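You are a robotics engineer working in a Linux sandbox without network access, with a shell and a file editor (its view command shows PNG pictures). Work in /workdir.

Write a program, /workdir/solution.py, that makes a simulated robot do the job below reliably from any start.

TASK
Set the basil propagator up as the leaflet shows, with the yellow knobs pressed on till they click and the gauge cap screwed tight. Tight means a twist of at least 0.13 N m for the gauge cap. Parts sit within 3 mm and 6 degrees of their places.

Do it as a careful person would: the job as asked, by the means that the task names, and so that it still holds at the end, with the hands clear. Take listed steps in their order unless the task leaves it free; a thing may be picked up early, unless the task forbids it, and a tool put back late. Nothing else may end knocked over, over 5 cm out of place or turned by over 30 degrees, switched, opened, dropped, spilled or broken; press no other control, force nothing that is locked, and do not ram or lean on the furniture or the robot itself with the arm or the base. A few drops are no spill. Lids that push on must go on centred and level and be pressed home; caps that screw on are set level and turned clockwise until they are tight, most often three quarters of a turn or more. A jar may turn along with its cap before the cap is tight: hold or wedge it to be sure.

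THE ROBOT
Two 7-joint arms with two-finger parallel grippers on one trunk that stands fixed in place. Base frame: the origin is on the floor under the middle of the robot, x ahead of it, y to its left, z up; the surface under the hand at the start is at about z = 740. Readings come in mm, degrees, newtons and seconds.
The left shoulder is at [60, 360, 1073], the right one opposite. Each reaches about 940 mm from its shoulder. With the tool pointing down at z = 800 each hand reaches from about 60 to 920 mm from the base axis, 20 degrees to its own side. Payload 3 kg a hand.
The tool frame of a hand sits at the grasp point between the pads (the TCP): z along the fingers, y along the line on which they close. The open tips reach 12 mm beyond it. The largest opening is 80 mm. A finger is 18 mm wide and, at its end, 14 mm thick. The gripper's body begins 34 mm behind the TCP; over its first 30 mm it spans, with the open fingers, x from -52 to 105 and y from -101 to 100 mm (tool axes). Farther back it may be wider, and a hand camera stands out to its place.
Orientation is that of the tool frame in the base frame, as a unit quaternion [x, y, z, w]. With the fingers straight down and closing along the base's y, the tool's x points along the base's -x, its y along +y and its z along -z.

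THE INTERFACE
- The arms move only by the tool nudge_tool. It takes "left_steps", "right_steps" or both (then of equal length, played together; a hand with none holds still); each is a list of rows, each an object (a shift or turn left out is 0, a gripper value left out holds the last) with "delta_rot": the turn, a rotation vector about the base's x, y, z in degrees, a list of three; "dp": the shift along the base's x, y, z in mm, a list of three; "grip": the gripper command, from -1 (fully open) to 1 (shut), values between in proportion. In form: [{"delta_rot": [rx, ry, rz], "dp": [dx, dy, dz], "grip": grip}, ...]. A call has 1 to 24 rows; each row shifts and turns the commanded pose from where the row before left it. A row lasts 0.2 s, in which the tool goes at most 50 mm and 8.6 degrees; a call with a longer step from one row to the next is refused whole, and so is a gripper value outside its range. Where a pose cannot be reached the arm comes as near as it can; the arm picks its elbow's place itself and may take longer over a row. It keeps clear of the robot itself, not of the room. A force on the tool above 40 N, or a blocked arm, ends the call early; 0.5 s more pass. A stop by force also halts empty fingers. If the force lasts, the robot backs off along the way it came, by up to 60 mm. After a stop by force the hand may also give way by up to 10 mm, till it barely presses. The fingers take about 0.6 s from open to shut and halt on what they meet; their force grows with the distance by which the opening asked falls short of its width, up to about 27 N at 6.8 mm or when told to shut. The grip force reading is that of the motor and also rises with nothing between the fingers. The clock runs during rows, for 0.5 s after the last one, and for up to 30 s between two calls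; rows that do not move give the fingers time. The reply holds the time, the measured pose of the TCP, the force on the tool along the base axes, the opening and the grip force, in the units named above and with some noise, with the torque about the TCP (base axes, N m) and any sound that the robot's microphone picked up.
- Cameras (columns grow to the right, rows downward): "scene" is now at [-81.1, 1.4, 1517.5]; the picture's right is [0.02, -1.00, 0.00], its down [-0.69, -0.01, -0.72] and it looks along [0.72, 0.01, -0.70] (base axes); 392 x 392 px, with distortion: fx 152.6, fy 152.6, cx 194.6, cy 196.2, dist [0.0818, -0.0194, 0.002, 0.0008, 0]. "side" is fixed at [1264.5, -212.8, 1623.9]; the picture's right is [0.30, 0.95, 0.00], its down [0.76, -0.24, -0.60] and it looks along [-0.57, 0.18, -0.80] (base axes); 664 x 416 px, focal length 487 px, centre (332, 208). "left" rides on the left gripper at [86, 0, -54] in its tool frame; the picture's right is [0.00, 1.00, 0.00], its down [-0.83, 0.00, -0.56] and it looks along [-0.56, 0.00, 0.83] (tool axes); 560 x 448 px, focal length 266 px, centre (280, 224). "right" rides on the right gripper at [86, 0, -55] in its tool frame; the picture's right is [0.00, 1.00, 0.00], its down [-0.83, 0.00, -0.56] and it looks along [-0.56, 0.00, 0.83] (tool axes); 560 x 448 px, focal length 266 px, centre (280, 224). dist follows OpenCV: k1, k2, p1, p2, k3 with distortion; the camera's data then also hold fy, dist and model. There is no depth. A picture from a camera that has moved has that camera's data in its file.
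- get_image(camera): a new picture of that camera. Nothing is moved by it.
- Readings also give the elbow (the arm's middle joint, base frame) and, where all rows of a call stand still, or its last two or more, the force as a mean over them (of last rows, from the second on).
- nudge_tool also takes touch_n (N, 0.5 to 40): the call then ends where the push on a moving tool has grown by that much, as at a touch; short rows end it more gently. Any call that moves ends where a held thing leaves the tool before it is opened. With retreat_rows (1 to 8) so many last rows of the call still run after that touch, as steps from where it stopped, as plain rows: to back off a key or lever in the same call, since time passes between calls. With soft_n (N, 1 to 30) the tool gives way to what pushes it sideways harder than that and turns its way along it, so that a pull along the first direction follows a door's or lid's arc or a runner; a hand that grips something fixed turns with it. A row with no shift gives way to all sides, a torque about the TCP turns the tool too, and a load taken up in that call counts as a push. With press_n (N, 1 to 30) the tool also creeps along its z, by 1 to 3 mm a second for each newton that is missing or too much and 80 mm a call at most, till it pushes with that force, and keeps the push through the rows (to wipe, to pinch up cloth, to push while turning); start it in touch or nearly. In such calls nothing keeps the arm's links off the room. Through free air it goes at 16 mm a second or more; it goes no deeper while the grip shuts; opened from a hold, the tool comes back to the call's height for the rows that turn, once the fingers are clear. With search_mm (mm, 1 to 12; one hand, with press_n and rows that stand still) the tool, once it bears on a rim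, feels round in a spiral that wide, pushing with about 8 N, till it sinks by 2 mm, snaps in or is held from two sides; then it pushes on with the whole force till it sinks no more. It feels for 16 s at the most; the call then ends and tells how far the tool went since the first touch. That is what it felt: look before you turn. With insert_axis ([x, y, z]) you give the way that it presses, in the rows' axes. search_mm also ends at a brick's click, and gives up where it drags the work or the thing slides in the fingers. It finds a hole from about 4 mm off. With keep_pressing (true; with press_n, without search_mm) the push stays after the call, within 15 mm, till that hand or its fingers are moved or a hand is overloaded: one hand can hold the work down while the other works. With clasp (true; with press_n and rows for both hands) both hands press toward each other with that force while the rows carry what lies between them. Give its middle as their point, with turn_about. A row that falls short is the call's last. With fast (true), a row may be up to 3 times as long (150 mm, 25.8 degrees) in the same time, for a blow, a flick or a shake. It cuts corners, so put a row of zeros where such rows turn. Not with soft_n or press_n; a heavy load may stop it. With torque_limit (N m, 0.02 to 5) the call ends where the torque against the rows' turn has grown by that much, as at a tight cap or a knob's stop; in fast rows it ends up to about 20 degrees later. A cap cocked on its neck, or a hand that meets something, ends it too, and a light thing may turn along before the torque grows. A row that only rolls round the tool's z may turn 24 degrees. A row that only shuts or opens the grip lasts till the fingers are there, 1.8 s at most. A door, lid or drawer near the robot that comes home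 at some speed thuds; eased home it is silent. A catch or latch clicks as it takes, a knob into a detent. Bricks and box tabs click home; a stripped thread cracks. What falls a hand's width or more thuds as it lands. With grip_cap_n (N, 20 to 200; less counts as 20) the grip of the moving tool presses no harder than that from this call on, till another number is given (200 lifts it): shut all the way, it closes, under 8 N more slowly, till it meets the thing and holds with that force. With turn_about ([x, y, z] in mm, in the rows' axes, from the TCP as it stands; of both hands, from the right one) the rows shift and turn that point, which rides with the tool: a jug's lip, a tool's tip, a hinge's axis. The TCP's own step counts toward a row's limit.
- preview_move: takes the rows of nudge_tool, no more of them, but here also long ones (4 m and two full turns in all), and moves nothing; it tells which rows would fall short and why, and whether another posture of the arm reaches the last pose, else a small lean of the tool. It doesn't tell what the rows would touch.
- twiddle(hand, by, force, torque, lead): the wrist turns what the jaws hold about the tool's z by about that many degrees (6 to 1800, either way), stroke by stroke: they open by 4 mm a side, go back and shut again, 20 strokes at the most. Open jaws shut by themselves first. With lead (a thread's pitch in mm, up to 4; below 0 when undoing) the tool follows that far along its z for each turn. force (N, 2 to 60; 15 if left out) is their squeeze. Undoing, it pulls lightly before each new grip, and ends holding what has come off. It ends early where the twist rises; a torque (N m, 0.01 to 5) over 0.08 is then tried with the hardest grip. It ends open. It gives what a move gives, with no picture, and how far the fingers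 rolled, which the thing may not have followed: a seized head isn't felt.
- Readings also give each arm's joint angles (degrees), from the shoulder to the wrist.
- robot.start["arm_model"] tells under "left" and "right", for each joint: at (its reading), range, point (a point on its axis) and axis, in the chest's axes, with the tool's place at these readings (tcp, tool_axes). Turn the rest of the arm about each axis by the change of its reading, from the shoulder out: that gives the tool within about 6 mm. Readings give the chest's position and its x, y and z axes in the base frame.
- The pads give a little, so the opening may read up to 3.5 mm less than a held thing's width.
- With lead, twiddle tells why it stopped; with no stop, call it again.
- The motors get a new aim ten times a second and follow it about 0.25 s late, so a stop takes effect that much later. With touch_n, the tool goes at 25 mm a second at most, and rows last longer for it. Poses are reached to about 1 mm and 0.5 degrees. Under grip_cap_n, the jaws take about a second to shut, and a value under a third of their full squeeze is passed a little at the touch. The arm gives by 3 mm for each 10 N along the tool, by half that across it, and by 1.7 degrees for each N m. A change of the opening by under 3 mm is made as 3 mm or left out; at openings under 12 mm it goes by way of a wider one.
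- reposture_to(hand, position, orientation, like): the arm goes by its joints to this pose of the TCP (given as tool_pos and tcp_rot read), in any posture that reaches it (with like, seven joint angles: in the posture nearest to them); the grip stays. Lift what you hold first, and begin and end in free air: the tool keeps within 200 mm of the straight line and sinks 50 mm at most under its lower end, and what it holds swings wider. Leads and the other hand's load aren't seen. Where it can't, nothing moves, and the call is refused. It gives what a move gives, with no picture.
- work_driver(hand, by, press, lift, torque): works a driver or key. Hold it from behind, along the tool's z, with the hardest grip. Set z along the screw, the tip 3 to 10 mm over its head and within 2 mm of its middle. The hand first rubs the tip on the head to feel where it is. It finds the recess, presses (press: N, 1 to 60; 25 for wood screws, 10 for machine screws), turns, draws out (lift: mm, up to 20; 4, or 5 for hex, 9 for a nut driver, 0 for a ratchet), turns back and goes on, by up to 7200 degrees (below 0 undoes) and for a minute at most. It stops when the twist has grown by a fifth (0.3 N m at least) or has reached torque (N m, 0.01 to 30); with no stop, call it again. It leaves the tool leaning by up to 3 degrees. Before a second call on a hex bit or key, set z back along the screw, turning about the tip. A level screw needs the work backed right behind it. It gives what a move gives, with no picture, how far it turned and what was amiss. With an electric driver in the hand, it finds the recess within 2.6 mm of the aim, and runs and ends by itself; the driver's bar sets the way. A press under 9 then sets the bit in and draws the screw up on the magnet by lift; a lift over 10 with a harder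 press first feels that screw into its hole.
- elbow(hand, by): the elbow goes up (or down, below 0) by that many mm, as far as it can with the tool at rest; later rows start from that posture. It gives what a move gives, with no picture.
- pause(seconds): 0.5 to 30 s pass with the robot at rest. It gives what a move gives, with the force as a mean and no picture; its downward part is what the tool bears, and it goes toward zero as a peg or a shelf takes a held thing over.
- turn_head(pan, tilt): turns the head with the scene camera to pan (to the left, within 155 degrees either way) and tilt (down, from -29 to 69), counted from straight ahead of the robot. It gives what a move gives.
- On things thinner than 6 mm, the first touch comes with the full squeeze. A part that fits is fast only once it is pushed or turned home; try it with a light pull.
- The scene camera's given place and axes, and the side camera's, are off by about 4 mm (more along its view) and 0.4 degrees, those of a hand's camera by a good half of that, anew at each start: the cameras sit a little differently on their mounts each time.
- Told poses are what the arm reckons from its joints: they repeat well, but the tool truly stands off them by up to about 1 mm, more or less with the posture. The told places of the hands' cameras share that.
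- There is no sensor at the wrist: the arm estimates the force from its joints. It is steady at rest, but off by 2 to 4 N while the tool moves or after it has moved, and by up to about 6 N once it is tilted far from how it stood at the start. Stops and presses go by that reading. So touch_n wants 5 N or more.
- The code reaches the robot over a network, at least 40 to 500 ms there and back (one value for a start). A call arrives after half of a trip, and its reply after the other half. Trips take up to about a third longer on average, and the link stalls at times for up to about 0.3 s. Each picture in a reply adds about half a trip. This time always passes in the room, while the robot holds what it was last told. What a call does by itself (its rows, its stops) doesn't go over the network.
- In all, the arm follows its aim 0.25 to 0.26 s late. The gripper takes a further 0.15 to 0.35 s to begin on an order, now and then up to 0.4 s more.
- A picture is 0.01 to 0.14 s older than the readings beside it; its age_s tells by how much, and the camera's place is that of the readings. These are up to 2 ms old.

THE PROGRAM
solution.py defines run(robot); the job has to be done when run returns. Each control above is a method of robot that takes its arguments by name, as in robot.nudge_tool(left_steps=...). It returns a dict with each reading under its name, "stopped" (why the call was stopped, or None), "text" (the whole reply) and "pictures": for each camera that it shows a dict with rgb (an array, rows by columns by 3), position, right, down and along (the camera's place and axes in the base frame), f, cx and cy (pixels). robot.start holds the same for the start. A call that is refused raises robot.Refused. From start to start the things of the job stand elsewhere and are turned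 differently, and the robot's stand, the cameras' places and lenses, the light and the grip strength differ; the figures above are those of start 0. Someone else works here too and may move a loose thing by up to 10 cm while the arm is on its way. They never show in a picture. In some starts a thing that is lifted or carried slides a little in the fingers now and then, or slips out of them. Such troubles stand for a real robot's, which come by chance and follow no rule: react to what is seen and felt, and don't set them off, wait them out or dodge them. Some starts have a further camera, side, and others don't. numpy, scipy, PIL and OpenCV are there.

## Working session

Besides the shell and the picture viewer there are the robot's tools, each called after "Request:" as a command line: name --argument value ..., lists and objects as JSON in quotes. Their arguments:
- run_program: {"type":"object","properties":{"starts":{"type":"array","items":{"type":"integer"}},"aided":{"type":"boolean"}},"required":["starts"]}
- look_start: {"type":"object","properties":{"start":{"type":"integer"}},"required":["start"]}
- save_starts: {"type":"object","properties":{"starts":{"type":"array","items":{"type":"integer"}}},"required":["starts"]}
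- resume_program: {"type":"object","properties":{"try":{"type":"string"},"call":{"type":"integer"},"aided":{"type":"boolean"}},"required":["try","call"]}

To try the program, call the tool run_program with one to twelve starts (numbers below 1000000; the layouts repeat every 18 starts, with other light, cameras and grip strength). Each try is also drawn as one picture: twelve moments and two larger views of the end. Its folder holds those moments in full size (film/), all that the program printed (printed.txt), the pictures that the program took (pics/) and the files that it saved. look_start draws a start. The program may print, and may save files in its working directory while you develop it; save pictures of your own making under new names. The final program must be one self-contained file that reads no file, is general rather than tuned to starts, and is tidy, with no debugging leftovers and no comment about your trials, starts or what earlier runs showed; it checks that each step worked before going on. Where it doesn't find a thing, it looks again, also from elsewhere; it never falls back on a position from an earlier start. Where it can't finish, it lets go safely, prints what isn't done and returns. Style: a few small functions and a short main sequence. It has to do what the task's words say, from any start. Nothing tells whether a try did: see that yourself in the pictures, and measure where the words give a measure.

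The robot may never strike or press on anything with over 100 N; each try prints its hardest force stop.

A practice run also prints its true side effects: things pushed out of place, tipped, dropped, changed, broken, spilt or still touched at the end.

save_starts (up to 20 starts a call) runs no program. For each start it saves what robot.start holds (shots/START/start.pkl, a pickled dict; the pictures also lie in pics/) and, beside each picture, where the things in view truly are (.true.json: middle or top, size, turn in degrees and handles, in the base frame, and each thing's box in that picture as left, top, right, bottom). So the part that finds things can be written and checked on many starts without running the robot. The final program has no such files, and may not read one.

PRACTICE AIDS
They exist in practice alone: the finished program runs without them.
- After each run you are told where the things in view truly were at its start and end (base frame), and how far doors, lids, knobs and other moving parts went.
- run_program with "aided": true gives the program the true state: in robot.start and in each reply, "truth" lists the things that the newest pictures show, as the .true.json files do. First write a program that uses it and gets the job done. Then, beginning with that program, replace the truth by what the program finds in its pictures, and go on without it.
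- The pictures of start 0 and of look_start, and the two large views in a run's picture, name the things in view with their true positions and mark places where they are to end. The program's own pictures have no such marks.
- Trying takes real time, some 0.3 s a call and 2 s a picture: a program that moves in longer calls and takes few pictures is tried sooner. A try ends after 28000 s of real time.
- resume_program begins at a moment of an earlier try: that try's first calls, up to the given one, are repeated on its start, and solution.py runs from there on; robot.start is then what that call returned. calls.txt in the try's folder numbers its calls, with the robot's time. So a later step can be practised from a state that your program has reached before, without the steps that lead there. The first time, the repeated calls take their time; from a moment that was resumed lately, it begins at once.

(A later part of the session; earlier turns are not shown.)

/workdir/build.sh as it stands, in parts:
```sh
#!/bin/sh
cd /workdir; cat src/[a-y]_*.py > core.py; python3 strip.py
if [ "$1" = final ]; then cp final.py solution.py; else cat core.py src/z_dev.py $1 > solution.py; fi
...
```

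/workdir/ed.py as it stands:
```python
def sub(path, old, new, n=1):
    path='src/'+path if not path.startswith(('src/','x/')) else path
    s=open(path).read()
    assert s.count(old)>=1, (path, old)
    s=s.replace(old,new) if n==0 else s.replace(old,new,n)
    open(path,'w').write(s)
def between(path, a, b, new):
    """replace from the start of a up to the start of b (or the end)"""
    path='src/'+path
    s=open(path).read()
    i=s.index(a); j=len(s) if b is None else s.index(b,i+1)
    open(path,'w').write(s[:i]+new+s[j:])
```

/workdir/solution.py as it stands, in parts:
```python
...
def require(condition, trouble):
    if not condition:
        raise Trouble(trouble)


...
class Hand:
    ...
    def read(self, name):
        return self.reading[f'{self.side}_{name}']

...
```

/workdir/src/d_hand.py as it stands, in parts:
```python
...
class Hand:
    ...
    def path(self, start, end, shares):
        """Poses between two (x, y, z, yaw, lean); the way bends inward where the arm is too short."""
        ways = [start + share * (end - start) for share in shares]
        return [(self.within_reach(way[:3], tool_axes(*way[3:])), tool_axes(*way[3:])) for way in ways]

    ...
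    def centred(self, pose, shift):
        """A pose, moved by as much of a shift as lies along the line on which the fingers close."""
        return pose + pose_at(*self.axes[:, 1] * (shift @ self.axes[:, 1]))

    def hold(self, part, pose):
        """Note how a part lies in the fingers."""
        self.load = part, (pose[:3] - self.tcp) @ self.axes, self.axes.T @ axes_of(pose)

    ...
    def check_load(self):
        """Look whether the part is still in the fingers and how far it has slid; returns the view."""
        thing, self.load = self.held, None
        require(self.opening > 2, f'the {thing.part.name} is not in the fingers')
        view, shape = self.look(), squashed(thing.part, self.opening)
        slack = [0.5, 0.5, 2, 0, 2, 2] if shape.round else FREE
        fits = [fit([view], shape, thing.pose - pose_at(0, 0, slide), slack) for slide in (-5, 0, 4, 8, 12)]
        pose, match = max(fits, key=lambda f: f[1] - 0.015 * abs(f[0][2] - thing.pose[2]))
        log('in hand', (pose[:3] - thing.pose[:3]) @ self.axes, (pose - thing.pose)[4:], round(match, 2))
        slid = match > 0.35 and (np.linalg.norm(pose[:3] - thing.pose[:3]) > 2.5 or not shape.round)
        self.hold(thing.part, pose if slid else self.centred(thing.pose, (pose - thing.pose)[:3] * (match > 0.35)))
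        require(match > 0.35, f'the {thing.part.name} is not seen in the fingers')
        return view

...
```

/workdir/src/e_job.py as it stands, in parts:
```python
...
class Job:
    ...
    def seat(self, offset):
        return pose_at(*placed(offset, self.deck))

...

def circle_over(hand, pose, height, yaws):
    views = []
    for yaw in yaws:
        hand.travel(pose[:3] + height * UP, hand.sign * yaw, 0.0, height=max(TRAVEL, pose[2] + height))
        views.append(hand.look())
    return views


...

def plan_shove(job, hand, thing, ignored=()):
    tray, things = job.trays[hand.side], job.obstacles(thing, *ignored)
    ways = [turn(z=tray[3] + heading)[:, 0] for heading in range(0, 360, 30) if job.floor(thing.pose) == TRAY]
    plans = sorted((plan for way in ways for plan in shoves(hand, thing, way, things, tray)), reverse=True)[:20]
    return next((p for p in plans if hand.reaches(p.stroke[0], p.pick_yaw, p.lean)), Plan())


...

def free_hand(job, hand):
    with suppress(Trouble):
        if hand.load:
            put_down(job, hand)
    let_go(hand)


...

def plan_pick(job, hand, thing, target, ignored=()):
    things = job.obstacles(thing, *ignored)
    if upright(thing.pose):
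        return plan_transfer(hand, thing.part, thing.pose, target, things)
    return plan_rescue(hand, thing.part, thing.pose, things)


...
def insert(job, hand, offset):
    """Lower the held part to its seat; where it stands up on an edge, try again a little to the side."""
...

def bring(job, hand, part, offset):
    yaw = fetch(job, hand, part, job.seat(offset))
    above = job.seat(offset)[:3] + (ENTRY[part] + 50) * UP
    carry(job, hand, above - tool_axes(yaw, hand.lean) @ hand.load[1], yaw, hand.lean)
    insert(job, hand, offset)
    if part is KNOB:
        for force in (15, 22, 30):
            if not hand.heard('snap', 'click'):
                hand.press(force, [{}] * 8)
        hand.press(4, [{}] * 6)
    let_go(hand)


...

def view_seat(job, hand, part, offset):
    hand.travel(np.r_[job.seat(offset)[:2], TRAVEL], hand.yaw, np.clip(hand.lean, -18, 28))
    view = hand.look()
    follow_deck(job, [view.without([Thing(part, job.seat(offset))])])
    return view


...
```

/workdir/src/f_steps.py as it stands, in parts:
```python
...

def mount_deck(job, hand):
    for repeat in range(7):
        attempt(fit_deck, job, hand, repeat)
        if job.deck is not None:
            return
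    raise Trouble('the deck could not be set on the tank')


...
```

```bash
cd /workdir; cat > /tmp/ed6.py <<'E'
import sys; sys.path.insert(0,'/workdir')
from ed import *
between('d_hand.py', "        slid = match > 0.35 and", "        return view", """        seen = match > 0.35
        shift = (pose - thing.pose)[:3] * seen
        slid = seen and (np.linalg.norm(shift) > 2.5 or not shape.round)
        self.hold(thing.part, pose if slid else self.centred(thing.pose, shift))
        require(seen, f'the {thing.part.name} is not seen in the fingers')
""")
sub('f_steps.py', "def mount_deck(job, hand):\n", 'def mount_deck(job, hand):\n    """Place the tank and set the deck on it, starting over after a mishap."""\n')
sub('e_job.py', "def circle_over(hand, pose, height, yaws):\n", 'def circle_over(hand, pose, height, yaws):\n    """Pictures from above a pose, with the hand turned to several headings."""\n')
sub('e_job.py', "def bring(job, hand, part, offset):\n", 'def bring(job, hand, part, offset):\n    """Fetch a part and put it on its seat; a knob is pressed on, harder till it clicks."""\n')
sub('e_job.py', "def free_hand(job, hand):\n", 'def free_hand(job, hand):\n    """Put down what the hand holds and lift it clear."""\n')
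sub('e_job.py', "def view_seat(job, hand, part, offset):\n", 'def view_seat(job, hand, part, offset):\n    """A picture from above a seat."""\n')
sub('e_job.py', "def plan_shove(job, hand, thing, ignored=()):\n", 'def plan_shove(job, hand, thing, ignored=()):\n    """The best stroke that the arm can make to push a part toward the middle of its tray."""\n')
sub('e_job.py', "def plan_pick(job, hand, thing, target, ignored=()):\n", 'def plan_pick(job, hand, thing, target, ignored=()):\n    """The best way to take a part, standing or fallen."""\n')
E
python3 /tmp/ed6.py; ./build.sh final; grep -n "log(\|dump\|open(\|pickle\|start [0-9]\|trial\|run 0" solution.py; grep -n "print(" solution.py; grep -n "#" solution.py | cut -c1-140; sed -n '/^def install/,$p' solution.py; rm -rf src_037; cp -r src src_037; md5sum solution.py
```

```text
undefined set()
unused {'__init__', '_'}
 unused in slide_tank {'job'}
long [] lines 1482
1144:        print(f'Trouble: {trouble}.')
1239:        print(f'Trouble: {trouble}.')
1468:    print(f'Stopped: {trouble}. Not fitted: {", ".join(["the deck"] * (job.deck is None) + parts) or "nothing"}.')
1480:        print('The propagator is set up.')
81:# ---------------------------------------------------------------- the parts
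113:    columns: list                   # (x, y, radius, height) of upright cylinders that enclose it
114:    grasp: float = 0                # height of the fingertips over its foot when it is held
115:    width: float = 0                # its width there
116:    rests: tuple = (0,)             # tilts at which it can rest on a flat floor
117:    fallen: tuple = (360, 0, 0)     # the tilt from which another grasp and width hold, and those
128:TANK_WALL = (77.5, 0, 36)       # where the TCP holds the tank, from its middle
129:DECK_ON_TRAY = (-58, 0, 0)      # the room for the deck, from the middle of its tray
163:# What is only looked at or kept clear of.
209:# ---------------------------------------------------------------- seeing
211:# By how much a fit may change each value of a pose.
419:# ---------------------------------------------------------------- the hands
423:TRAVEL = 910.0      # height of the TCP at which the empty hand clears everything
426:LEAFLET = 925.0     # from here on the table is left to the leaflet, which leans back
628:# ---------------------------------------------------------------- room for the hand
757:    righted = direction((-top[2], -top[0]))     # the lean at which the part would be upright
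828:# ---------------------------------------------------------------- keeping track of the parts
832:# Areas of the propagator's table, with y counted from the left tray; the benches beside it hold other things.
838:# The height over its seat at which a part may first touch.
985:# ---------------------------------------------------------------- moving a part
1190:# ---------------------------------------------------------------- fitting a part to the deck
1319:# ---------------------------------------------------------------- the steps
def install(job, hand, part, offset):
    """Bring a part to its seat, till it is seen to stand there, and fasten it."""
    hand.sounds = ''
    for _ in range(5):
        attempt(bring, job, hand, part, offset)
        pose = seated(job, hand, part, offset)
        if pose is not None and apart(pose, job.seat(offset)) < (2.6 if part in (POT, DOME) else 5):
            break
        recount(job, hand, [] if pose is None else [Thing(part, pose)])
    else:
        raise Trouble(f'the {part.name} could not be brought to its place')
    if part in (KNOB, CAP):
        at_deck(press_home if part is KNOB else screw_tight, job, hand, offset)
    job.fitted.append((part, offset))


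# ---------------------------------------------------------------- the steps

TANK_LOOKOUT = (540, -80, 1020)
TANK_AREA, DECK_AREA = (520, 940, -240, 160), (540, 900, -160, 440)


def slide_tank(job, hand, tank, goal):
    """Take the tank by a long wall and slide it over the table to a pose."""
    options = []
    for side, end, flip in product((90, -90), (90, -90), (90, -90)):
        normal, ahead = tank[3] + side, hand.heading(tank)
        swing, yaw = wrap(goal[3] + end - normal), ahead + 45 + wrap(normal + flip - ahead - 45)
        wall = tank[:3] + turn(z=normal) @ TANK_WALL
        twist = max(abs(y - ahead - 20) for y in (yaw, yaw + swing))
        stretch = max(0, 15 - hand.spare_reach(wall + 60 * UP, tool_axes(yaw, 0)))
        options.append((twist + abs(swing) + 20 * stretch, normal, swing, yaw))
    _, normal, swing, yaw = min(options)
    wall = tank[:3] + turn(z=normal) @ TANK_WALL
    hand.open_to(36)
    hand.travel(wall + 60 * UP, yaw, 0.0)
    pose, match = fit([hand.look()], TANK, tank, FLAT, 10)
    require(match > 0.3 and apart(pose, tank) < 10, 'the tank is not where it was seen')
    require(not hand.move(wall, step=15, touch_n=10), 'the fingers do not get round the wall of the tank')
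    hand.open_to(0)
    require(1 < hand.opening < 6, 'the fingers did not close on the wall of the tank')
    shares = np.linspace(0, 1, int(max(abs(swing) / 3, apart(tank, goal) / 8)) + 3)[1:]
    hand.run(hand.rows([(tank[:3] + s * (goal - tank)[:3] + turn(z=normal + s * swing) @ TANK_WALL + 0.5 * UP,
                         tool_axes(yaw + s * swing, 0)) for s in shares]))
    hand.yaw = hand.bearing()[0]
    hand.open_to(20)
    let_go(hand)


def place_tank(job, hand):
    """Bring the tank between the trays, where both arms reach all over it; returns its pose."""
    tray = job.trays['left']
    for repeat in range(5):
        views = survey(hand)
        take_stock(job, hand, views)
        views[1] = hand.look_from(np.add(TANK_LOOKOUT, ELSEWHERE[repeat % len(ELSEWHERE)]), 0, 5)
        tank, match = detect(views, TANK, TABLE, TANK_AREA)[0]
        near = min([tray[0] - 82] + [t.pose[0] + 28 for t in job.loose if t.part is POT])
        goal = pose_at(max(near, tray[0] - 135), tray[1] - 288, TABLE, 90)
        if match > 0.4 and apart(tank, goal) < 12 and abs(wrap(tank[3] - goal[3], 180)) < 6:
            hand.retire()
            return tank
        if match > 0.4:
            attempt(slide_tank, job, hand, tank, goal)
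    raise Trouble('the tank could not be brought to its place')


def find_deck(views):
    """The deck's pose; it may lie on its tray, on the tank or aslant on either."""
    best = fit(views, DECK, detect(views[:1], DECK, TRAY, DECK_AREA)[0][0], FREE)
    if best[1] < 0.55:
        spots = [pose for z in (755, 780, 805) for pose in candidates(views[:1], DECK, z, DECK_AREA, 2)]
        starts = [pose + [0, 0, 0, 0, *tips] for pose in spots for tips in product((-15, 0, 15), repeat=2)]
        rough = sorted((fit(views, DECK, pose, [20, 20, 20, 10, 10, 10], 20) for pose in starts), key=lambda f: -f[1])
        best = max((fit(views, DECK, pose, [9, 9, 9, 5, 5, 5], 12) for pose, _ in rough[:6]), key=lambda f: f[1])
    require(best[1] > 0.3, 'the deck is not to be found')
    return best[0]


def survey_left(job, hand, repeat):
    """Find the deck and, the first time, the tray that it lies on with its parts; returns the deck's pose."""
    views = survey(hand, repeat)
    deck = find_deck(views)
    if not job.trays:
        yaw = wrap(deck[3] + 90, 180)
        job.trays['left'] = pose_at(*(deck[:3] - turn(z=yaw) @ DECK_ON_TRAY)[:2], TRAY, yaw)
        take_stock(job, hand, views)
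        job.fixed = [Thing(HOLDER, t.pose) for t in job.loose if t.part is FLOAT]
    return deck


def take_deck(hand, deck):
    """Grip the deck by its neck, with the tool in line with the neck."""
    yaw = lean = 0.0
    if tilt_of(deck) > 3:
        away = np.degrees(np.arctan2(deck[4], -deck[5]))
        yaw = wrap(away + 40, 180) - 40
        lean = tilt_of(deck) * np.cos(np.radians(yaw - away))
    neck = -tool_axes(yaw, lean)[:, 2]
    hand.open_to(50)
    hand.travel(deck[:3] + 90 * neck, yaw, lean, height=max(TRAVEL, deck[2] + 130))
    deck, match = fit([hand.look()], DECK, deck, FREE, 10)
    require(match > 0.5, 'the deck is not where it was seen')
    point = placed((0, 0, DECK.grasp + 12), deck)
    hand.settle(point + 25 * neck)
    hand.lower(point, 10)
    grip(hand, DECK, deck)
    hand.check_load()


def fit_deck(job, hand, repeat):
    """Set the deck on the studs of the tank; one that does not lie flat is first put back on its tray."""
    deck = survey_left(job, hand, repeat)
    if tilt_of(deck) > 2 or deck[2] > TRAY + 9:
        take_deck(hand, deck)
        return put_down(job, hand)
    if not hand.mount.any():
        deck = calibrate(hand, pose_at(*deck[:2], TRAY, deck[3]))
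    hand.retire()
    tank = place_tank(job, job.right)
    tank, match = fit(circle_over(hand, tank, 190, (30, -70)), TANK, tank, [6, 6, 0, 3, 0, 0], 10)
    require(match > 0.3, 'the tank is not where it was seen')
    take_deck(hand, deck)
    seat = pose_at(*tank[:2], RIM, tank[3])
    set_deck(hand, seat)
    deck, match = fit([hand.look()], DECK, seat, FREE)
    down = abs(deck[2] - RIM) < 2.5 and tilt_of(deck) < 1 and apart(deck, seat) < 5
    require(match > 0.5 and down, 'the deck is not down on its studs')
    job.deck = pose_at(*deck[:2], RIM, deck[3])


def mount_deck(job, hand):
    """Place the tank and set the deck on it, starting over after a mishap."""
    for repeat in range(7):
        attempt(fit_deck, job, hand, repeat)
        if job.deck is not None:
            return
    raise Trouble('the deck could not be set on the tank')


def fit_parts(job, hand):
    """Fit this hand's parts, kind after kind, the farthest seat first."""
    job.deck = at_deck(lambda *_: calibrate(hand, job.deck, job.on_deck()), job, hand)
    take_stock(job, hand, survey(hand))
    for part in STOCK[hand.side]:
        for offset in sorted(SEATS[part], key=lambda o: -apart(job.seat(o), hand.shoulder)):
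            install(job, hand, part, offset)


def check_domes(job, hand):
    """The domes stand loose, so see that none has been knocked aside since it was set down."""
    for offset in SEATS[DOME]:
        pose = seated(job, hand, DOME, offset)
        if pose is None or apart(pose, job.seat(offset)) > 3.5:
            job.fitted.remove((DOME, offset))
            install(job, hand, DOME, offset)


def give_up(job, trouble):
    """Let go safely and tell what is left to do."""
    for hand in (job.left, job.right):
        with suppress(Trouble, hand.robot.Refused):
            free_hand(job, hand)
            hand.retire()
    parts = [f'{len(job.missing(part))} x {part.name}' for part in SEATS if job.missing(part)]
    print(f'Stopped: {trouble}. Not fitted: {", ".join(["the deck"] * (job.deck is None) + parts) or "nothing"}.')


def run(robot):
    job = Job(robot)
    try:
        mount_deck(job, job.left)
        fit_parts(job, job.left)
        job.left.retire()
        fit_parts(job, job.right)
        check_domes(job, job.right)
        job.right.retire()
        print('The propagator is set up.')
    except (Trouble, robot.Refused) as trouble:
        give_up(job, trouble)
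ba59183a277f8d4f397469aba5d6e291  solution.py
```

```bash
cd /workdir && md5sum solution.py && wc -l solution.py && python -c "import ast;ast.parse(open('solution.py').read())" && ls runs | tail -20
```

```text
ba59183a277f8d4f397469aba5d6e291  solution.py
1482 solution.py
035_start298
035_start299
035_start300
035_start301
035_start302
035_start303
035_start304
035_start305
036_start306
036_start307
036_start308
036_start309
036_start310
036_start311
036_start312
036_start313
036_start314
036_start315
036_start316
036_start317
```

Request:
run_program --starts '[1008,1009,1010,1011,1012,1013,1014,1015,1016,1017,1018,1019]' --aided false

```text
start 1008: the program ran to its end; ended at 1305 s after 772 calls; force stops 0; side effects: none; picture: runs/037_start1008/film.png
truly, at the start (base frame, mm): propagator tank middle [698.0, -28.0, 778.0], turned -175.0 degrees; planting deck middle [670.0, 291.0, 758.0], turned -90.0 degrees; level float middle [850.0, 341.0, 796.0], turned -90.0 degrees; seedling pot middle [633.0, -224.0, 766.0], turned -89.0 degrees; basil seedling middle [635.0, -306.0, 780.0], turned -179.0 degrees; clear dome middle [637.0, -391.0, 776.0], turned -89.0 degrees; seedling pot middle [711.0, -222.0, 766.0], turned -89.0 degrees; basil seedling middle [713.0, -304.0, 780.0], turned -144.0 degrees; clear dome middle [715.0, -389.0, 776.0], turned -89.0 degrees; seedling pot middle [789.0, -221.0, 766.0], turned -89.0 degrees; basil seedling middle [791.0, -303.0, 780.0], turned -109.0 degrees; clear dome middle [793.0, -388.0, 776.0], turned -89.0 degrees; seedling pot middle [867.0, -219.0, 766.0], turned -89.0 degrees; basil seedling middle [869.0, -301.0, 780.0], turned -74.0 degrees; clear dome middle [871.0, -386.0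, 776.0], turned -89.0 degrees; locking knob middle [813.0, 418.0, 751.0], turned -134.0 degrees
truly, at the end (base frame, mm): propagator tank middle [647.0, 1.0, 778.0], turned -92.0 degrees; planting deck middle [647.0, 1.0, 814.0], turned -91.0 degrees; level float middle [647.0, 1.0, 793.0], turned -122.0 degrees; seedling pot middle [689.0, 55.0, 794.0], turned -43.0 degrees; basil seedling middle [689.0, 54.0, 811.0], turned -173.0 degrees; clear dome middle [608.0, 55.0, 838.0], turned -48.0 degrees; seedling pot middle [688.0, -53.0, 794.0], turned -175.0 degrees; basil seedling middle [688.0, -54.0, 811.0], turned -163.0 degrees; clear dome middle [688.0, -54.0, 838.0], turned -58.0 degrees; seedling pot middle [608.0, 55.0, 794.0], turned -72.0 degrees; basil seedling middle [607.0, 54.0, 811.0], turned -27.0 degrees; clear dome middle [689.0, 54.0, 838.0], turned -51.0 degrees; seedling pot middle [604.0, -52.0, 794.0], turned -69.0 degrees; basil seedling middle [604.0, -51.0, 811.0], turned -68.0 degrees; clear dome middle [604.0, -52.0, 838.0], turned -58.0 degrees; locking knob middle [577.0, -100.0, 814.0], turned 178.0 degrees
Trouble: the tank is not where it was seen.
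The propagator is set up.

start 1009: the program ran to its end; ended at 1235 s after 725 calls; force stops 0; side effects: none; picture: runs/037_start1009/film.png
truly, at the start (base frame, mm): propagator tank middle [761.0, -56.0, 778.0], turned -10.0 degrees; planting deck middle [649.0, 241.0, 758.0], turned -88.0 degrees; level float middle [827.0, 297.0, 796.0], turned -88.0 degrees; seedling pot middle [630.0, -282.0, 766.0], turned -90.0 degrees; basil seedling middle [630.0, -364.0, 780.0], turned -180.0 degrees; clear dome middle [630.0, -449.0, 776.0], turned -90.0 degrees; seedling pot middle [708.0, -282.0, 766.0], turned -90.0 degrees; basil seedling middle [708.0, -364.0, 780.0], turned -145.0 degrees; clear dome middle [708.0, -449.0, 776.0], turned -90.0 degrees; seedling pot middle [786.0, -281.0, 766.0], turned -90.0 degrees; basil seedling middle [786.0, -363.0, 780.0], turned -110.0 degrees; clear dome middle [786.0, -448.0, 776.0], turned -90.0 degrees; seedling pot middle [864.0, -281.0, 766.0], turned -90.0 degrees; basil seedling middle [864.0, -363.0, 780.0], turned -75.0 degrees; clear dome middle [864.0, -448.0, 776.0], turned -90.0 degrees; locking knob middle [804.0, 356.0, 751.0], turned 156.0 degrees
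truly, at the end (base frame, mm): propagator tank middle [626.0, -44.0, 778.0], turned 89.0 degrees; planting deck middle [626.0, -45.0, 814.0], turned -90.0 degrees; level float middle [626.0, -45.0, 793.0], turned -119.0 degrees; seedling pot middle [667.0, 9.0, 794.0], turned -27.0 degrees; basil seedling middle [585.0, 8.0, 811.0], turned -94.0 degrees; clear dome middle [585.0, 7.0, 838.0], turned -45.0 degrees; seedling pot middle [668.0, -98.0, 794.0], turned -117.0 degrees; basil seedling middle [668.0, -98.0, 811.0], turned -162.0 degrees; clear dome middle [667.0, -98.0, 838.0], turned -59.0 degrees; seedling pot middle [585.0, 8.0, 794.0], turned -1.0 degrees; basil seedling middle [668.0, 8.0, 811.0], turned -98.0 degrees; clear dome middle [666.0, 9.0, 838.0], turned -52.0 degrees; seedling pot middle [584.0, -98.0, 794.0], turned -69.0 degrees; basil seedling middle [585.0, -99.0, 811.0], turned -68.0 degrees; clear dome middle [583.0, -98.0, 838.0], turned -57.0 degrees; locking knob middle [695.0, 58.0, 814.0], turned 59.0 degrees
The propagator is set up.

start 1010: the program ran to its end; ended at 1253 s after 799 calls; force stops 0; side effects: none; picture: runs/037_start1010/film.png
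truly, at the start (base frame, mm): propagator tank middle [726.0, -75.0, 778.0], turned -168.0 degrees; planting deck middle [663.0, 237.0, 758.0], turned -89.0 degrees; level float middle [842.0, 289.0, 796.0], turned -89.0 degrees; seedling pot middle [623.0, -261.0, 766.0], turned -93.0 degrees; basil seedling middle [619.0, -343.0, 780.0], turned 177.0 degrees; clear dome middle [615.0, -428.0, 776.0], turned -93.0 degrees; seedling pot middle [701.0, -265.0, 766.0], turned -93.0 degrees; basil seedling middle [697.0, -347.0, 780.0], turned -148.0 degrees; clear dome middle [693.0, -432.0, 776.0], turned -93.0 degrees; seedling pot middle [779.0, -268.0, 766.0], turned -93.0 degrees; basil seedling middle [775.0, -350.0, 780.0], turned -113.0 degrees; clear dome middle [771.0, -435.0, 776.0], turned -93.0 degrees; seedling pot middle [857.0, -272.0, 766.0], turned -93.0 degrees; basil seedling middle [853.0, -354.0, 780.0], turned -78.0 degrees; clear dome middle [849.0, -439.0, 776.0], turned -93.0 degrees; locking knob middle [784.0, 329.0, 751.0], turned -179.0 degrees
truly, at the end (base frame, mm): propagator tank middle [640.0, -44.0, 778.0], turned -89.0 degrees; planting deck middle [639.0, -43.0, 814.0], turned -89.0 degrees; level float middle [639.0, -46.0, 793.0], turned -118.0 degrees; seedling pot middle [680.0, 9.0, 794.0], turned -32.0 degrees; basil seedling middle [681.0, 10.0, 811.0], turned -164.0 degrees; clear dome middle [600.0, -97.0, 838.0], turned -60.0 degrees; seedling pot middle [682.0, -96.0, 794.0], turned -129.0 degrees; basil seedling middle [681.0, -96.0, 811.0], turned -166.0 degrees; clear dome middle [598.0, 8.0, 838.0], turned -51.0 degrees; seedling pot middle [598.0, 9.0, 794.0], turned -7.0 degrees; basil seedling middle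 [598.0, 9.0, 811.0], turned -19.0 degrees; clear dome middle [682.0, -96.0, 838.0], turned -64.0 degrees; seedling pot middle [599.0, -97.0, 794.0], turned -113.0 degrees; basil seedling middle [599.0, -97.0, 811.0], turned -72.0 degrees; clear dome middle [680.0, 10.0, 838.0], turned -60.0 degrees; locking knob middle [709.0, -146.0, 814.0], turned 146.0 degrees
Trouble: the dome is not where it was seen.
The propagator is set up.

start 1011: the program ran to its end; ended at 1138 s after 737 calls; force stops 0; side effects: none; picture: runs/037_start1011/film.png
truly, at the start (base frame, mm): propagator tank middle [770.0, -13.0, 778.0], turned -90.0 degrees; planting deck middle [669.0, 292.0, 758.0], turned -92.0 degrees; level float middle [851.0, 334.0, 796.0], turned -92.0 degrees; seedling pot middle [597.0, -222.0, 766.0], turned -87.0 degrees; basil seedling middle [601.0, -304.0, 780.0], turned -177.0 degrees; clear dome middle [606.0, -389.0, 776.0], turned -87.0 degrees; seedling pot middle [675.0, -218.0, 766.0], turned -87.0 degrees; basil seedling middle [679.0, -300.0, 780.0], turned -142.0 degrees; clear dome middle [683.0, -385.0, 776.0], turned -87.0 degrees; seedling pot middle [753.0, -214.0, 766.0], turned -87.0 degrees; basil seedling middle [757.0, -296.0, 780.0], turned -107.0 degrees; clear dome middle [761.0, -381.0, 776.0], turned -87.0 degrees; seedling pot middle [831.0, -210.0, 766.0], turned -87.0 degrees; basil seedling middle [835.0, -292.0, 780.0], turned -72.0 degrees; clear dome middle [839.0, -377.0, 776.0], turned -87.0 degrees; locking knob middle [800.0, 409.0, 751.0], turned -170.0 degrees
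truly, at the end (base frame, mm): propagator tank middle [627.0, 1.0, 778.0], turned -90.0 degrees; planting deck middle [628.0, 2.0, 814.0], turned -90.0 degrees; level float middle [628.0, 1.0, 793.0], turned -123.0 degrees; seedling pot middle [669.0, -52.0, 794.0], turned -65.0 degrees; basil seedling middle [669.0, 55.0, 811.0], turned -169.0 degrees; clear dome middle [586.0, -53.0, 838.0], turned -54.0 degrees; seedling pot middle [587.0, 54.0, 794.0], turned -72.0 degrees; basil seedling middle [670.0, -52.0, 811.0], turned -161.0 degrees; clear dome middle [587.0, 54.0, 838.0], turned -47.0 degrees; seedling pot middle [587.0, -52.0, 794.0], turned -158.0 degrees; basil seedling middle [587.0, 53.0, 811.0], turned -23.0 degrees; clear dome middle [668.0, -52.0, 838.0], turned -58.0 degrees; seedling pot middle [667.0, 55.0, 794.0], turned -126.0 degrees; basil seedling middle [587.0, -52.0, 811.0], turned -66.0 degrees; clear dome middle [668.0, 54.0, 838.0], turned -52.0 degrees; locking knob middle [559.0, 104.0, 814.0], turned 82.0 degrees
The propagator is set up.

start 1012: the program ran to its end; ended at 1593 s after 769 calls; force stops 0; side effects: none; picture: runs/037_start1012/film.png
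truly, at the start (base frame, mm): propagator tank middle [745.0, -22.0, 778.0], turned -85.0 degrees; planting deck middle [646.0, 290.0, 758.0], turned 86.0 degrees; level float middle [840.0, 344.0, 796.0], turned -92.0 degrees; seedling pot middle [586.0, -225.0, 766.0], turned -89.0 degrees; basil seedling middle [588.0, -307.0, 780.0], turned -179.0 degrees; clear dome middle [589.0, -392.0, 776.0], turned -89.0 degrees; seedling pot middle [664.0, -223.0, 766.0], turned -89.0 degrees; basil seedling middle [666.0, -305.0, 780.0], turned -144.0 degrees; clear dome middle [667.0, -390.0, 776.0], turned -89.0 degrees; seedling pot middle [742.0, -222.0, 766.0], turned -89.0 degrees; basil seedling middle [744.0, -304.0, 780.0], turned -109.0 degrees; clear dome middle [745.0, -389.0, 776.0], turned -89.0 degrees; seedling pot middle [820.0, -221.0, 766.0], turned -89.0 degrees; basil seedling middle [822.0, -303.0, 780.0], turned -74.0 degrees; clear dome middle [823.0, -388.0, 776.0], turned -89.0 degrees; locking knob middle [774.0, 300.0, 751.0], turned 13.0 degrees
truly, at the end (base frame, mm): propagator tank middle [610.0, 18.0, 778.0], turned -90.0 degrees; planting deck middle [610.0, 17.0, 814.0], turned 90.0 degrees; level float middle [610.0, 18.0, 793.0], turned -124.0 degrees; seedling pot middle [651.0, 71.0, 794.0], turned -28.0 degrees; basil seedling middle [652.0, -36.0, 811.0], turned 164.0 degrees; clear dome middle [568.0, -36.0, 838.0], turned -53.0 degrees; seedling pot middle [569.0, 71.0, 794.0], turned -75.0 degrees; basil seedling middle [569.0, 72.0, 811.0], turned -59.0 degrees; clear dome middle [570.0, 71.0, 838.0], turned -46.0 degrees; seedling pot middle [651.0, -36.0, 794.0], turned -122.0 degrees; basil seedling middle [568.0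, -36.0, 811.0], turned -101.0 degrees; clear dome middle [652.0, -37.0, 838.0], turned -57.0 degrees; seedling pot middle [568.0, -36.0, 794.0], turned -165.0 degrees; basil seedling middle [652.0, 71.0, 811.0], turned -62.0 degrees; clear dome middle [652.0, 71.0, 838.0], turned -51.0 degrees; locking knob middle [679.0, 120.0, 814.0], turned -92.0 degrees
Trouble: the pot is not where it was seen.
The propagator is set up.

start 1013: the program ran to its end; ended at 1505 s after 841 calls; force stops 0; side effects: none; picture: runs/037_start1013/film.png
truly, at the start (base frame, mm): propagator tank middle [779.0, -46.0, 778.0], turned -70.0 degrees; planting deck middle [667.0, 253.0, 758.0], turned -89.0 degrees; level float middle [846.0, 306.0, 796.0], turned -89.0 degrees; seedling pot middle [611.0, -274.0, 766.0], turned -86.0 degrees; basil seedling middle [618.0, -355.0, 780.0], turned -176.0 degrees; clear dome middle [624.0, -440.0, 776.0], turned -86.0 degrees; seedling pot middle [689.0, -268.0, 766.0], turned -86.0 degrees; basil seedling middle [695.0, -349.0, 780.0], turned -141.0 degrees; clear dome middle [702.0, -434.0, 776.0], turned -86.0 degrees; seedling pot middle [767.0, -261.0, 766.0], turned -86.0 degrees; basil seedling middle [773.0, -343.0, 780.0], turned -106.0 degrees; clear dome middle [780.0, -428.0, 776.0], turned -86.0 degrees; seedling pot middle [845.0, -255.0, 766.0], turned -86.0 degrees; basil seedling middle [851.0, -337.0, 780.0], turned -71.0 degrees; clear dome middle [858.0, -422.0, 776.0], turned -86.0 degrees; locking knob middle [874.0, 260.0, 751.0], turned 114.0 degrees
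truly, at the end (base frame, mm): propagator tank middle [646.0, -37.0, 778.0], turned -90.0 degrees; planting deck middle [647.0, -38.0, 814.0], turned -90.0 degrees; level float middle [647.0, -38.0, 793.0], turned -130.0 degrees; seedling pot middle [687.0, -92.0, 794.0], turned -49.0 degrees; basil seedling middle [604.0, -92.0, 811.0], turned -169.0 degrees; clear dome middle [605.0, 13.0, 838.0], turned -43.0 degrees; seedling pot middle [606.0, -91.0, 794.0], turned -148.0 degrees; basil seedling middle [606.0, 14.0, 811.0], turned -46.0 degrees; clear dome middle [687.0, -92.0, 838.0], turned -56.0 degrees; seedling pot middle [606.0, 13.0, 794.0], turned 1.0 degrees; basil seedling middle [688.0, -93.0, 811.0], turned -124.0 degrees; clear dome middle [688.0, 15.0, 838.0], turned -49.0 degrees; seedling pot middle [688.0, 16.0, 794.0], turned -114.0 degrees; basil seedling middle [687.0, 15.0, 811.0], turned -51.0 degrees; clear dome middle [606.0, -92.0, 838.0], turned -55.0 degrees; locking knob middle [578.0, 66.0, 814.0], turned 80.0 degrees
Trouble: the pot is not where it was seen.
The propagator is set up.

start 1014: the program ran to its end; ended at 1240 s after 760 calls; force stops 0; side effects: none; picture: runs/037_start1014/film.png
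truly, at the start (base frame, mm): propagator tank middle [694.0, -96.0, 778.0], turned 29.0 degrees; planting deck middle [661.0, 198.0, 758.0], turned -92.0 degrees; level float middle [843.0, 242.0, 796.0], turned -92.0 degrees; seedling pot middle [620.0, -311.0, 766.0], turned -93.0 degrees; basil seedling middle [615.0, -393.0, 780.0], turned 177.0 degrees; clear dome middle [610.0, -478.0, 776.0], turned -93.0 degrees; seedling pot middle [698.0, -316.0, 766.0], turned -93.0 degrees; basil seedling middle [693.0, -398.0, 780.0], turned -148.0 degrees; clear dome middle [688.0, -483.0, 776.0], turned -93.0 degrees; seedling pot middle [776.0, -320.0, 766.0], turned -93.0 degrees; basil seedling middle [771.0, -402.0, 780.0], turned -113.0 degrees; clear dome middle [766.0, -487.0, 776.0], turned -93.0 degrees; seedling pot middle [853.0, -325.0, 766.0], turned -93.0 degrees; basil seedling middle [849.0, -407.0, 780.0], turned -78.0 degrees; clear dome middle [844.0, -491.0, 776.0], turned -93.0 degrees; locking knob middle [793.0, 240.0, 751.0], turned -168.0 degrees
truly, at the end (base frame, mm): propagator tank middle [635.0, -95.0, 778.0], turned 90.0 degrees; planting deck middle [634.0, -95.0, 814.0], turned -90.0 degrees; level float middle [634.0, -95.0, 793.0], turned -133.0 degrees; seedling pot middle [675.0, -43.0, 794.0], turned -31.0 degrees; basil seedling middle [594.0, -149.0, 811.0], turned -169.0 degrees; clear dome middle [592.0, -149.0, 838.0], turned -59.0 degrees; seedling pot middle [594.0, -43.0, 794.0], turned -69.0 degrees; basil seedling middle [594.0, -43.0, 811.0], turned -154.0 degrees; clear dome middle [594.0, -42.0, 838.0], turned -51.0 degrees; seedling pot middle [593.0, -149.0, 794.0], turned -155.0 degrees; basil seedling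 middle [676.0, -149.0, 811.0], turned -121.0 degrees; clear dome middle [676.0, -148.0, 838.0], turned -64.0 degrees; seedling pot middle [676.0, -148.0, 794.0], turned -150.0 degrees; basil seedling middle [675.0, -43.0, 811.0], turned -58.0 degrees; clear dome middle [675.0, -43.0, 838.0], turned -56.0 degrees; locking knob middle [703.0, 8.0, 814.0], turned 174.0 degrees
The propagator is set up.

start 1015: the program ran to its end; ended at 1412 s after 806 calls; force stops 0; side effects: none; picture: runs/037_start1015/film.png
truly, at the start (base frame, mm): propagator tank middle [716.0, 17.0, 778.0], turned -176.0 degrees; planting deck middle [670.0, 291.0, 758.0], turned -90.0 degrees; level float middle [850.0, 341.0, 796.0], turned -90.0 degrees; seedling pot middle [621.0, -202.0, 766.0], turned -95.0 degrees; basil seedling middle [614.0, -283.0, 780.0], turned 175.0 degrees; clear dome middle [607.0, -368.0, 776.0], turned -95.0 degrees; seedling pot middle [699.0, -208.0, 766.0], turned -95.0 degrees; basil seedling middle [692.0, -290.0, 780.0], turned -150.0 degrees; clear dome middle [685.0, -375.0, 776.0], turned -95.0 degrees; seedling pot middle [776.0, -215.0, 766.0], turned -95.0 degrees; basil seedling middle [770.0, -296.0, 780.0], turned -115.0 degrees; clear dome middle [762.0, -381.0, 776.0], turned -95.0 degrees; seedling pot middle [854.0, -221.0, 766.0], turned -95.0 degrees; basil seedling middle [847.0, -303.0, 780.0], turned -80.0 degrees; clear dome middle [840.0, -388.0, 776.0], turned -95.0 degrees; locking knob middle [882.0, 407.0, 751.0], turned 48.0 degrees
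truly, at the end (base frame, mm): propagator tank middle [653.0, 4.0, 778.0], turned -91.0 degrees; planting deck middle [654.0, 4.0, 814.0], turned -91.0 degrees; level float middle [654.0, 4.0, 793.0], turned -131.0 degrees; seedling pot middle [696.0, 57.0, 794.0], turned -37.0 degrees; basil seedling middle [697.0, 57.0, 811.0], turned -180.0 degrees; clear dome middle [696.0, 57.0, 838.0], turned -61.0 degrees; seedling pot middle [694.0, -49.0, 794.0], turned -122.0 degrees; basil seedling middle [696.0, -50.0, 811.0], turned -170.0 degrees; clear dome middle [694.0, -49.0, 838.0], turned -71.0 degrees; seedling pot middle [614.0, 57.0, 794.0], turned -118.0 degrees; basil seedling middle [613.0, 58.0, 811.0], turned -33.0 degrees; clear dome middle [614.0, 58.0, 838.0], turned -59.0 degrees; seedling pot middle [613.0, -49.0, 794.0], turned -126.0 degrees; basil seedling middle [612.0, -48.0, 811.0], turned -74.0 degrees; clear dome middle [612.0, -48.0, 838.0], turned -68.0 degrees; locking knob middle [584.0, -99.0, 814.0], turned 14.0 degrees
The propagator is set up.

start 1016: the program ran to its end; ended at 1382 s after 781 calls; force stops 0; side effects: none; picture: runs/037_start1016/film.png
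truly, at the start (base frame, mm): propagator tank middle [672.0, -47.0, 778.0], turned -100.0 degrees; planting deck middle [679.0, 243.0, 758.0], turned -90.0 degrees; level float middle [859.0, 295.0, 796.0], turned -90.0 degrees; seedling pot middle [612.0, -275.0, 766.0], turned -91.0 degrees; basil seedling middle [610.0, -357.0, 780.0], turned 179.0 degrees; clear dome middle [608.0, -442.0, 776.0], turned -91.0 degrees; seedling pot middle [690.0, -277.0, 766.0], turned -91.0 degrees; basil seedling middle [688.0, -359.0, 780.0], turned -146.0 degrees; clear dome middle [686.0, -444.0, 776.0], turned -91.0 degrees; seedling pot middle [768.0, -279.0, 766.0], turned -91.0 degrees; basil seedling middle [766.0, -361.0, 780.0], turned -111.0 degrees; clear dome middle [764.0, -446.0, 776.0], turned -91.0 degrees; seedling pot middle [846.0, -281.0, 766.0], turned -91.0 degrees; basil seedling middle [844.0, -363.0, 780.0], turned -76.0 degrees; clear dome middle [842.0, -448.0, 776.0], turned -91.0 degrees; locking knob middle [813.0, 368.0, 751.0], turned -158.0 degrees
truly, at the end (base frame, mm): propagator tank middle [641.0, -46.0, 778.0], turned -90.0 degrees; planting deck middle [641.0, -46.0, 814.0], turned -90.0 degrees; level float middle [641.0, -46.0, 793.0], turned -130.0 degrees; seedling pot middle [682.0, -100.0, 794.0], turned -66.0 degrees; basil seedling middle [681.0, 7.0, 811.0], turned -161.0 degrees; clear dome middle [600.0, -100.0, 838.0], turned -57.0 degrees; seedling pot middle [599.0, 6.0, 794.0], turned -5.0 degrees; basil seedling middle [683.0, -99.0, 811.0], turned -164.0 degrees; clear dome middle [600.0, 5.0, 838.0], turned -49.0 degrees; seedling pot middle [601.0, -100.0, 794.0], turned -152.0 degrees; basil seedling middle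 [600.0, 6.0, 811.0], turned -18.0 degrees; clear dome middle [681.0, -100.0, 838.0], turned -62.0 degrees; seedling pot middle [682.0, 6.0, 794.0], turned -107.0 degrees; basil seedling middle [601.0, -99.0, 811.0], turned -71.0 degrees; clear dome middle [682.0, 7.0, 838.0], turned -55.0 degrees; locking knob middle [709.0, 57.0, 814.0], turned 86.0 degrees
The propagator is set up.

start 1017: the program ran to its end; ended at 1228 s after 760 calls; force stops 0; side effects: none; picture: runs/037_start1017/film.png
truly, at the start (base frame, mm): propagator tank middle [761.0, -92.0, 778.0], turned -162.0 degrees; planting deck middle [653.0, 192.0, 758.0], turned -88.0 degrees; level float middle [831.0, 248.0, 796.0], turned -88.0 degrees; seedling pot middle [625.0, -309.0, 766.0], turned -94.0 degrees; basil seedling middle [620.0, -391.0, 780.0], turned 176.0 degrees; clear dome middle [615.0, -475.0, 776.0], turned -94.0 degrees; seedling pot middle [703.0, -314.0, 766.0], turned -94.0 degrees; basil seedling middle [698.0, -395.0, 780.0], turned -149.0 degrees; clear dome middle [693.0, -480.0, 776.0], turned -94.0 degrees; seedling pot middle [781.0, -318.0, 766.0], turned -94.0 degrees; basil seedling middle [776.0, -400.0, 780.0], turned -114.0 degrees; clear dome middle [770.0, -485.0, 776.0], turned -94.0 degrees; seedling pot middle [859.0, -323.0, 766.0], turned -94.0 degrees; basil seedling middle [854.0, -405.0, 780.0], turned -79.0 degrees; clear dome middle [848.0, -490.0, 776.0], turned -94.0 degrees; locking knob middle [908.0, 258.0, 747.0], turned 150.0 degrees
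truly, at the end (base frame, mm): propagator tank middle [627.0, -93.0, 778.0], turned -89.0 degrees; planting deck middle [627.0, -93.0, 814.0], turned -89.0 degrees; level float middle [627.0, -93.0, 793.0], turned -108.0 degrees; seedling pot middle [666.0, -39.0, 794.0], turned -26.0 degrees; basil seedling middle [668.0, -39.0, 811.0], turned -162.0 degrees; clear dome middle [585.0, -40.0, 838.0], turned -51.0 degrees; seedling pot middle [670.0, -145.0, 794.0], turned -111.0 degrees; basil seedling middle [670.0, -145.0, 811.0], turned -156.0 degrees; clear dome middle [670.0, -146.0, 838.0], turned -64.0 degrees; seedling pot middle [586.0, -40.0, 794.0], turned -7.0 degrees; basil seedling middle [586.0, -41.0, 811.0], turned -119.0 degrees; clear dome middle [666.0, -39.0, 838.0], turned -55.0 degrees; seedling pot middle [586.0, -147.0, 794.0], turned -64.0 degrees; basil seedling middle [587.0, -148.0, 811.0], turned -63.0 degrees; clear dome middle [587.0, -148.0, 838.0], turned -62.0 degrees; locking knob middle [558.0, 9.0, 814.0], turned 110.0 degrees
Trouble: the tank is not where it was seen.
The propagator is set up.

start 1018: the program ran to its end; ended at 1545 s after 868 calls; force stops 0; side effects: none; picture: runs/037_start1018/film.png
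truly, at the start (base frame, mm): propagator tank middle [766.0, 4.0, 778.0], turned -21.0 degrees; planting deck middle [656.0, 297.0, 758.0], turned -92.0 degrees; level float middle [838.0, 340.0, 796.0], turned -92.0 degrees; seedling pot middle [584.0, -217.0, 766.0], turned -90.0 degrees; basil seedling middle [583.0, -299.0, 780.0], turned 180.0 degrees; clear dome middle [583.0, -384.0, 776.0], turned -90.0 degrees; seedling pot middle [662.0, -217.0, 766.0], turned -90.0 degrees; basil seedling middle [661.0, -299.0, 780.0], turned -145.0 degrees; clear dome middle [661.0, -384.0, 776.0], turned -90.0 degrees; seedling pot middle [740.0, -217.0, 766.0], turned -90.0 degrees; basil seedling middle [739.0, -299.0, 780.0], turned -110.0 degrees; clear dome middle [739.0, -384.0, 776.0], turned -90.0 degrees; seedling pot middle [818.0, -217.0, 766.0], turned -90.0 degrees; basil seedling middle [817.0, -299.0, 780.0], turned -75.0 degrees; clear dome middle [817.0, -384.0, 776.0], turned -90.0 degrees; locking knob middle [783.0, 318.0, 751.0], turned -4.0 degrees
truly, at the end (base frame, mm): propagator tank middle [610.0, 8.0, 778.0], turned 90.0 degrees; planting deck middle [611.0, 9.0, 814.0], turned -90.0 degrees; level float middle [609.0, 8.0, 793.0], turned -112.0 degrees; seedling pot middle [651.0, -44.0, 794.0], turned -67.0 degrees; basil seedling middle [653.0, -45.0, 811.0], turned 160.0 degrees; clear dome middle [569.0, -44.0, 838.0], turned -56.0 degrees; seedling pot middle [568.0, -45.0, 794.0], turned -152.0 degrees; basil seedling middle [570.0, 63.0, 811.0], turned -61.0 degrees; clear dome middle [570.0, 62.0, 838.0], turned -55.0 degrees; seedling pot middle [569.0, 62.0, 794.0], turned -73.0 degrees; basil seedling middle [569.0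, -44.0, 811.0], turned -104.0 degrees; clear dome middle [652.0, -44.0, 838.0], turned -60.0 degrees; seedling pot middle [652.0, 62.0, 794.0], turned -116.0 degrees; basil seedling middle [653.0, 63.0, 811.0], turned -57.0 degrees; clear dome middle [651.0, 62.0, 838.0], turned -53.0 degrees; locking knob middle [679.0, 111.0, 814.0], turned -11.0 degrees
Trouble: the seedling is not seen in the fingers.
Trouble: the dome is not where it was seen.
The propagator is set up.

start 1019: the program ran to its end; ended at 1139 s after 696 calls; force stops 0; side effects: none; picture: runs/037_start1019/film.png
truly, at the start (base frame, mm): propagator tank middle [809.0, -38.0, 778.0], turned -84.0 degrees; planting deck middle [661.0, 252.0, 758.0], turned -93.0 degrees; level float middle [843.0, 292.0, 796.0], turned -93.0 degrees; seedling pot middle [624.0, -265.0, 766.0], turned -84.0 degrees; basil seedling middle [632.0, -347.0, 780.0], turned -174.0 degrees; clear dome middle [641.0, -432.0, 776.0], turned -84.0 degrees; seedling pot middle [701.0, -257.0, 766.0], turned -84.0 degrees; basil seedling middle [710.0, -339.0, 780.0], turned -139.0 degrees; clear dome middle [718.0, -424.0, 776.0], turned -84.0 degrees; seedling pot middle [779.0, -249.0, 766.0], turned -84.0 degrees; basil seedling middle [787.0, -331.0, 780.0], turned -104.0 degrees; clear dome middle [796.0, -416.0, 776.0], turned -84.0 degrees; seedling pot middle [857.0, -242.0, 766.0], turned -84.0 degrees; basil seedling middle [865.0, -323.0, 780.0], turned -69.0 degrees; clear dome middle [874.0, -408.0, 776.0], turned -84.0 degrees; locking knob middle [786.0, 292.0, 751.0], turned 156.0 degrees
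truly, at the end (base frame, mm): propagator tank middle [642.0, -40.0, 778.0], turned -91.0 degrees; planting deck middle [643.0, -40.0, 814.0], turned -91.0 degrees; level float middle [642.0, -38.0, 793.0], turned -123.0 degrees; seedling pot middle [684.0, 13.0, 794.0], turned -24.0 degrees; basil seedling middle [602.0, 12.0, 811.0], turned -91.0 degrees; clear dome middle [602.0, 13.0, 838.0], turned -44.0 degrees; seedling pot middle [602.0, 12.0, 794.0], turned -69.0 degrees; basil seedling middle [684.0, -94.0, 811.0], turned -158.0 degrees; clear dome middle [683.0, -94.0, 838.0], turned -56.0 degrees; seedling pot middle [683.0, -93.0, 794.0], turned -110.0 degrees; basil seedling middle [684.0, 13.0, 811.0], turned -96.0 degrees; clear dome middle [684.0, 13.0, 838.0], turned -49.0 degrees; seedling pot middle [602.0, -92.0, 794.0], turned -67.0 degrees; basil seedling middle [602.0, -93.0, 811.0], turned -66.0 degrees; clear dome middle [602.0, -93.0, 838.0], turned -55.0 degrees; locking knob middle [712.0, 62.0, 814.0], turned 167.0 degrees
The propagator is set up.
```

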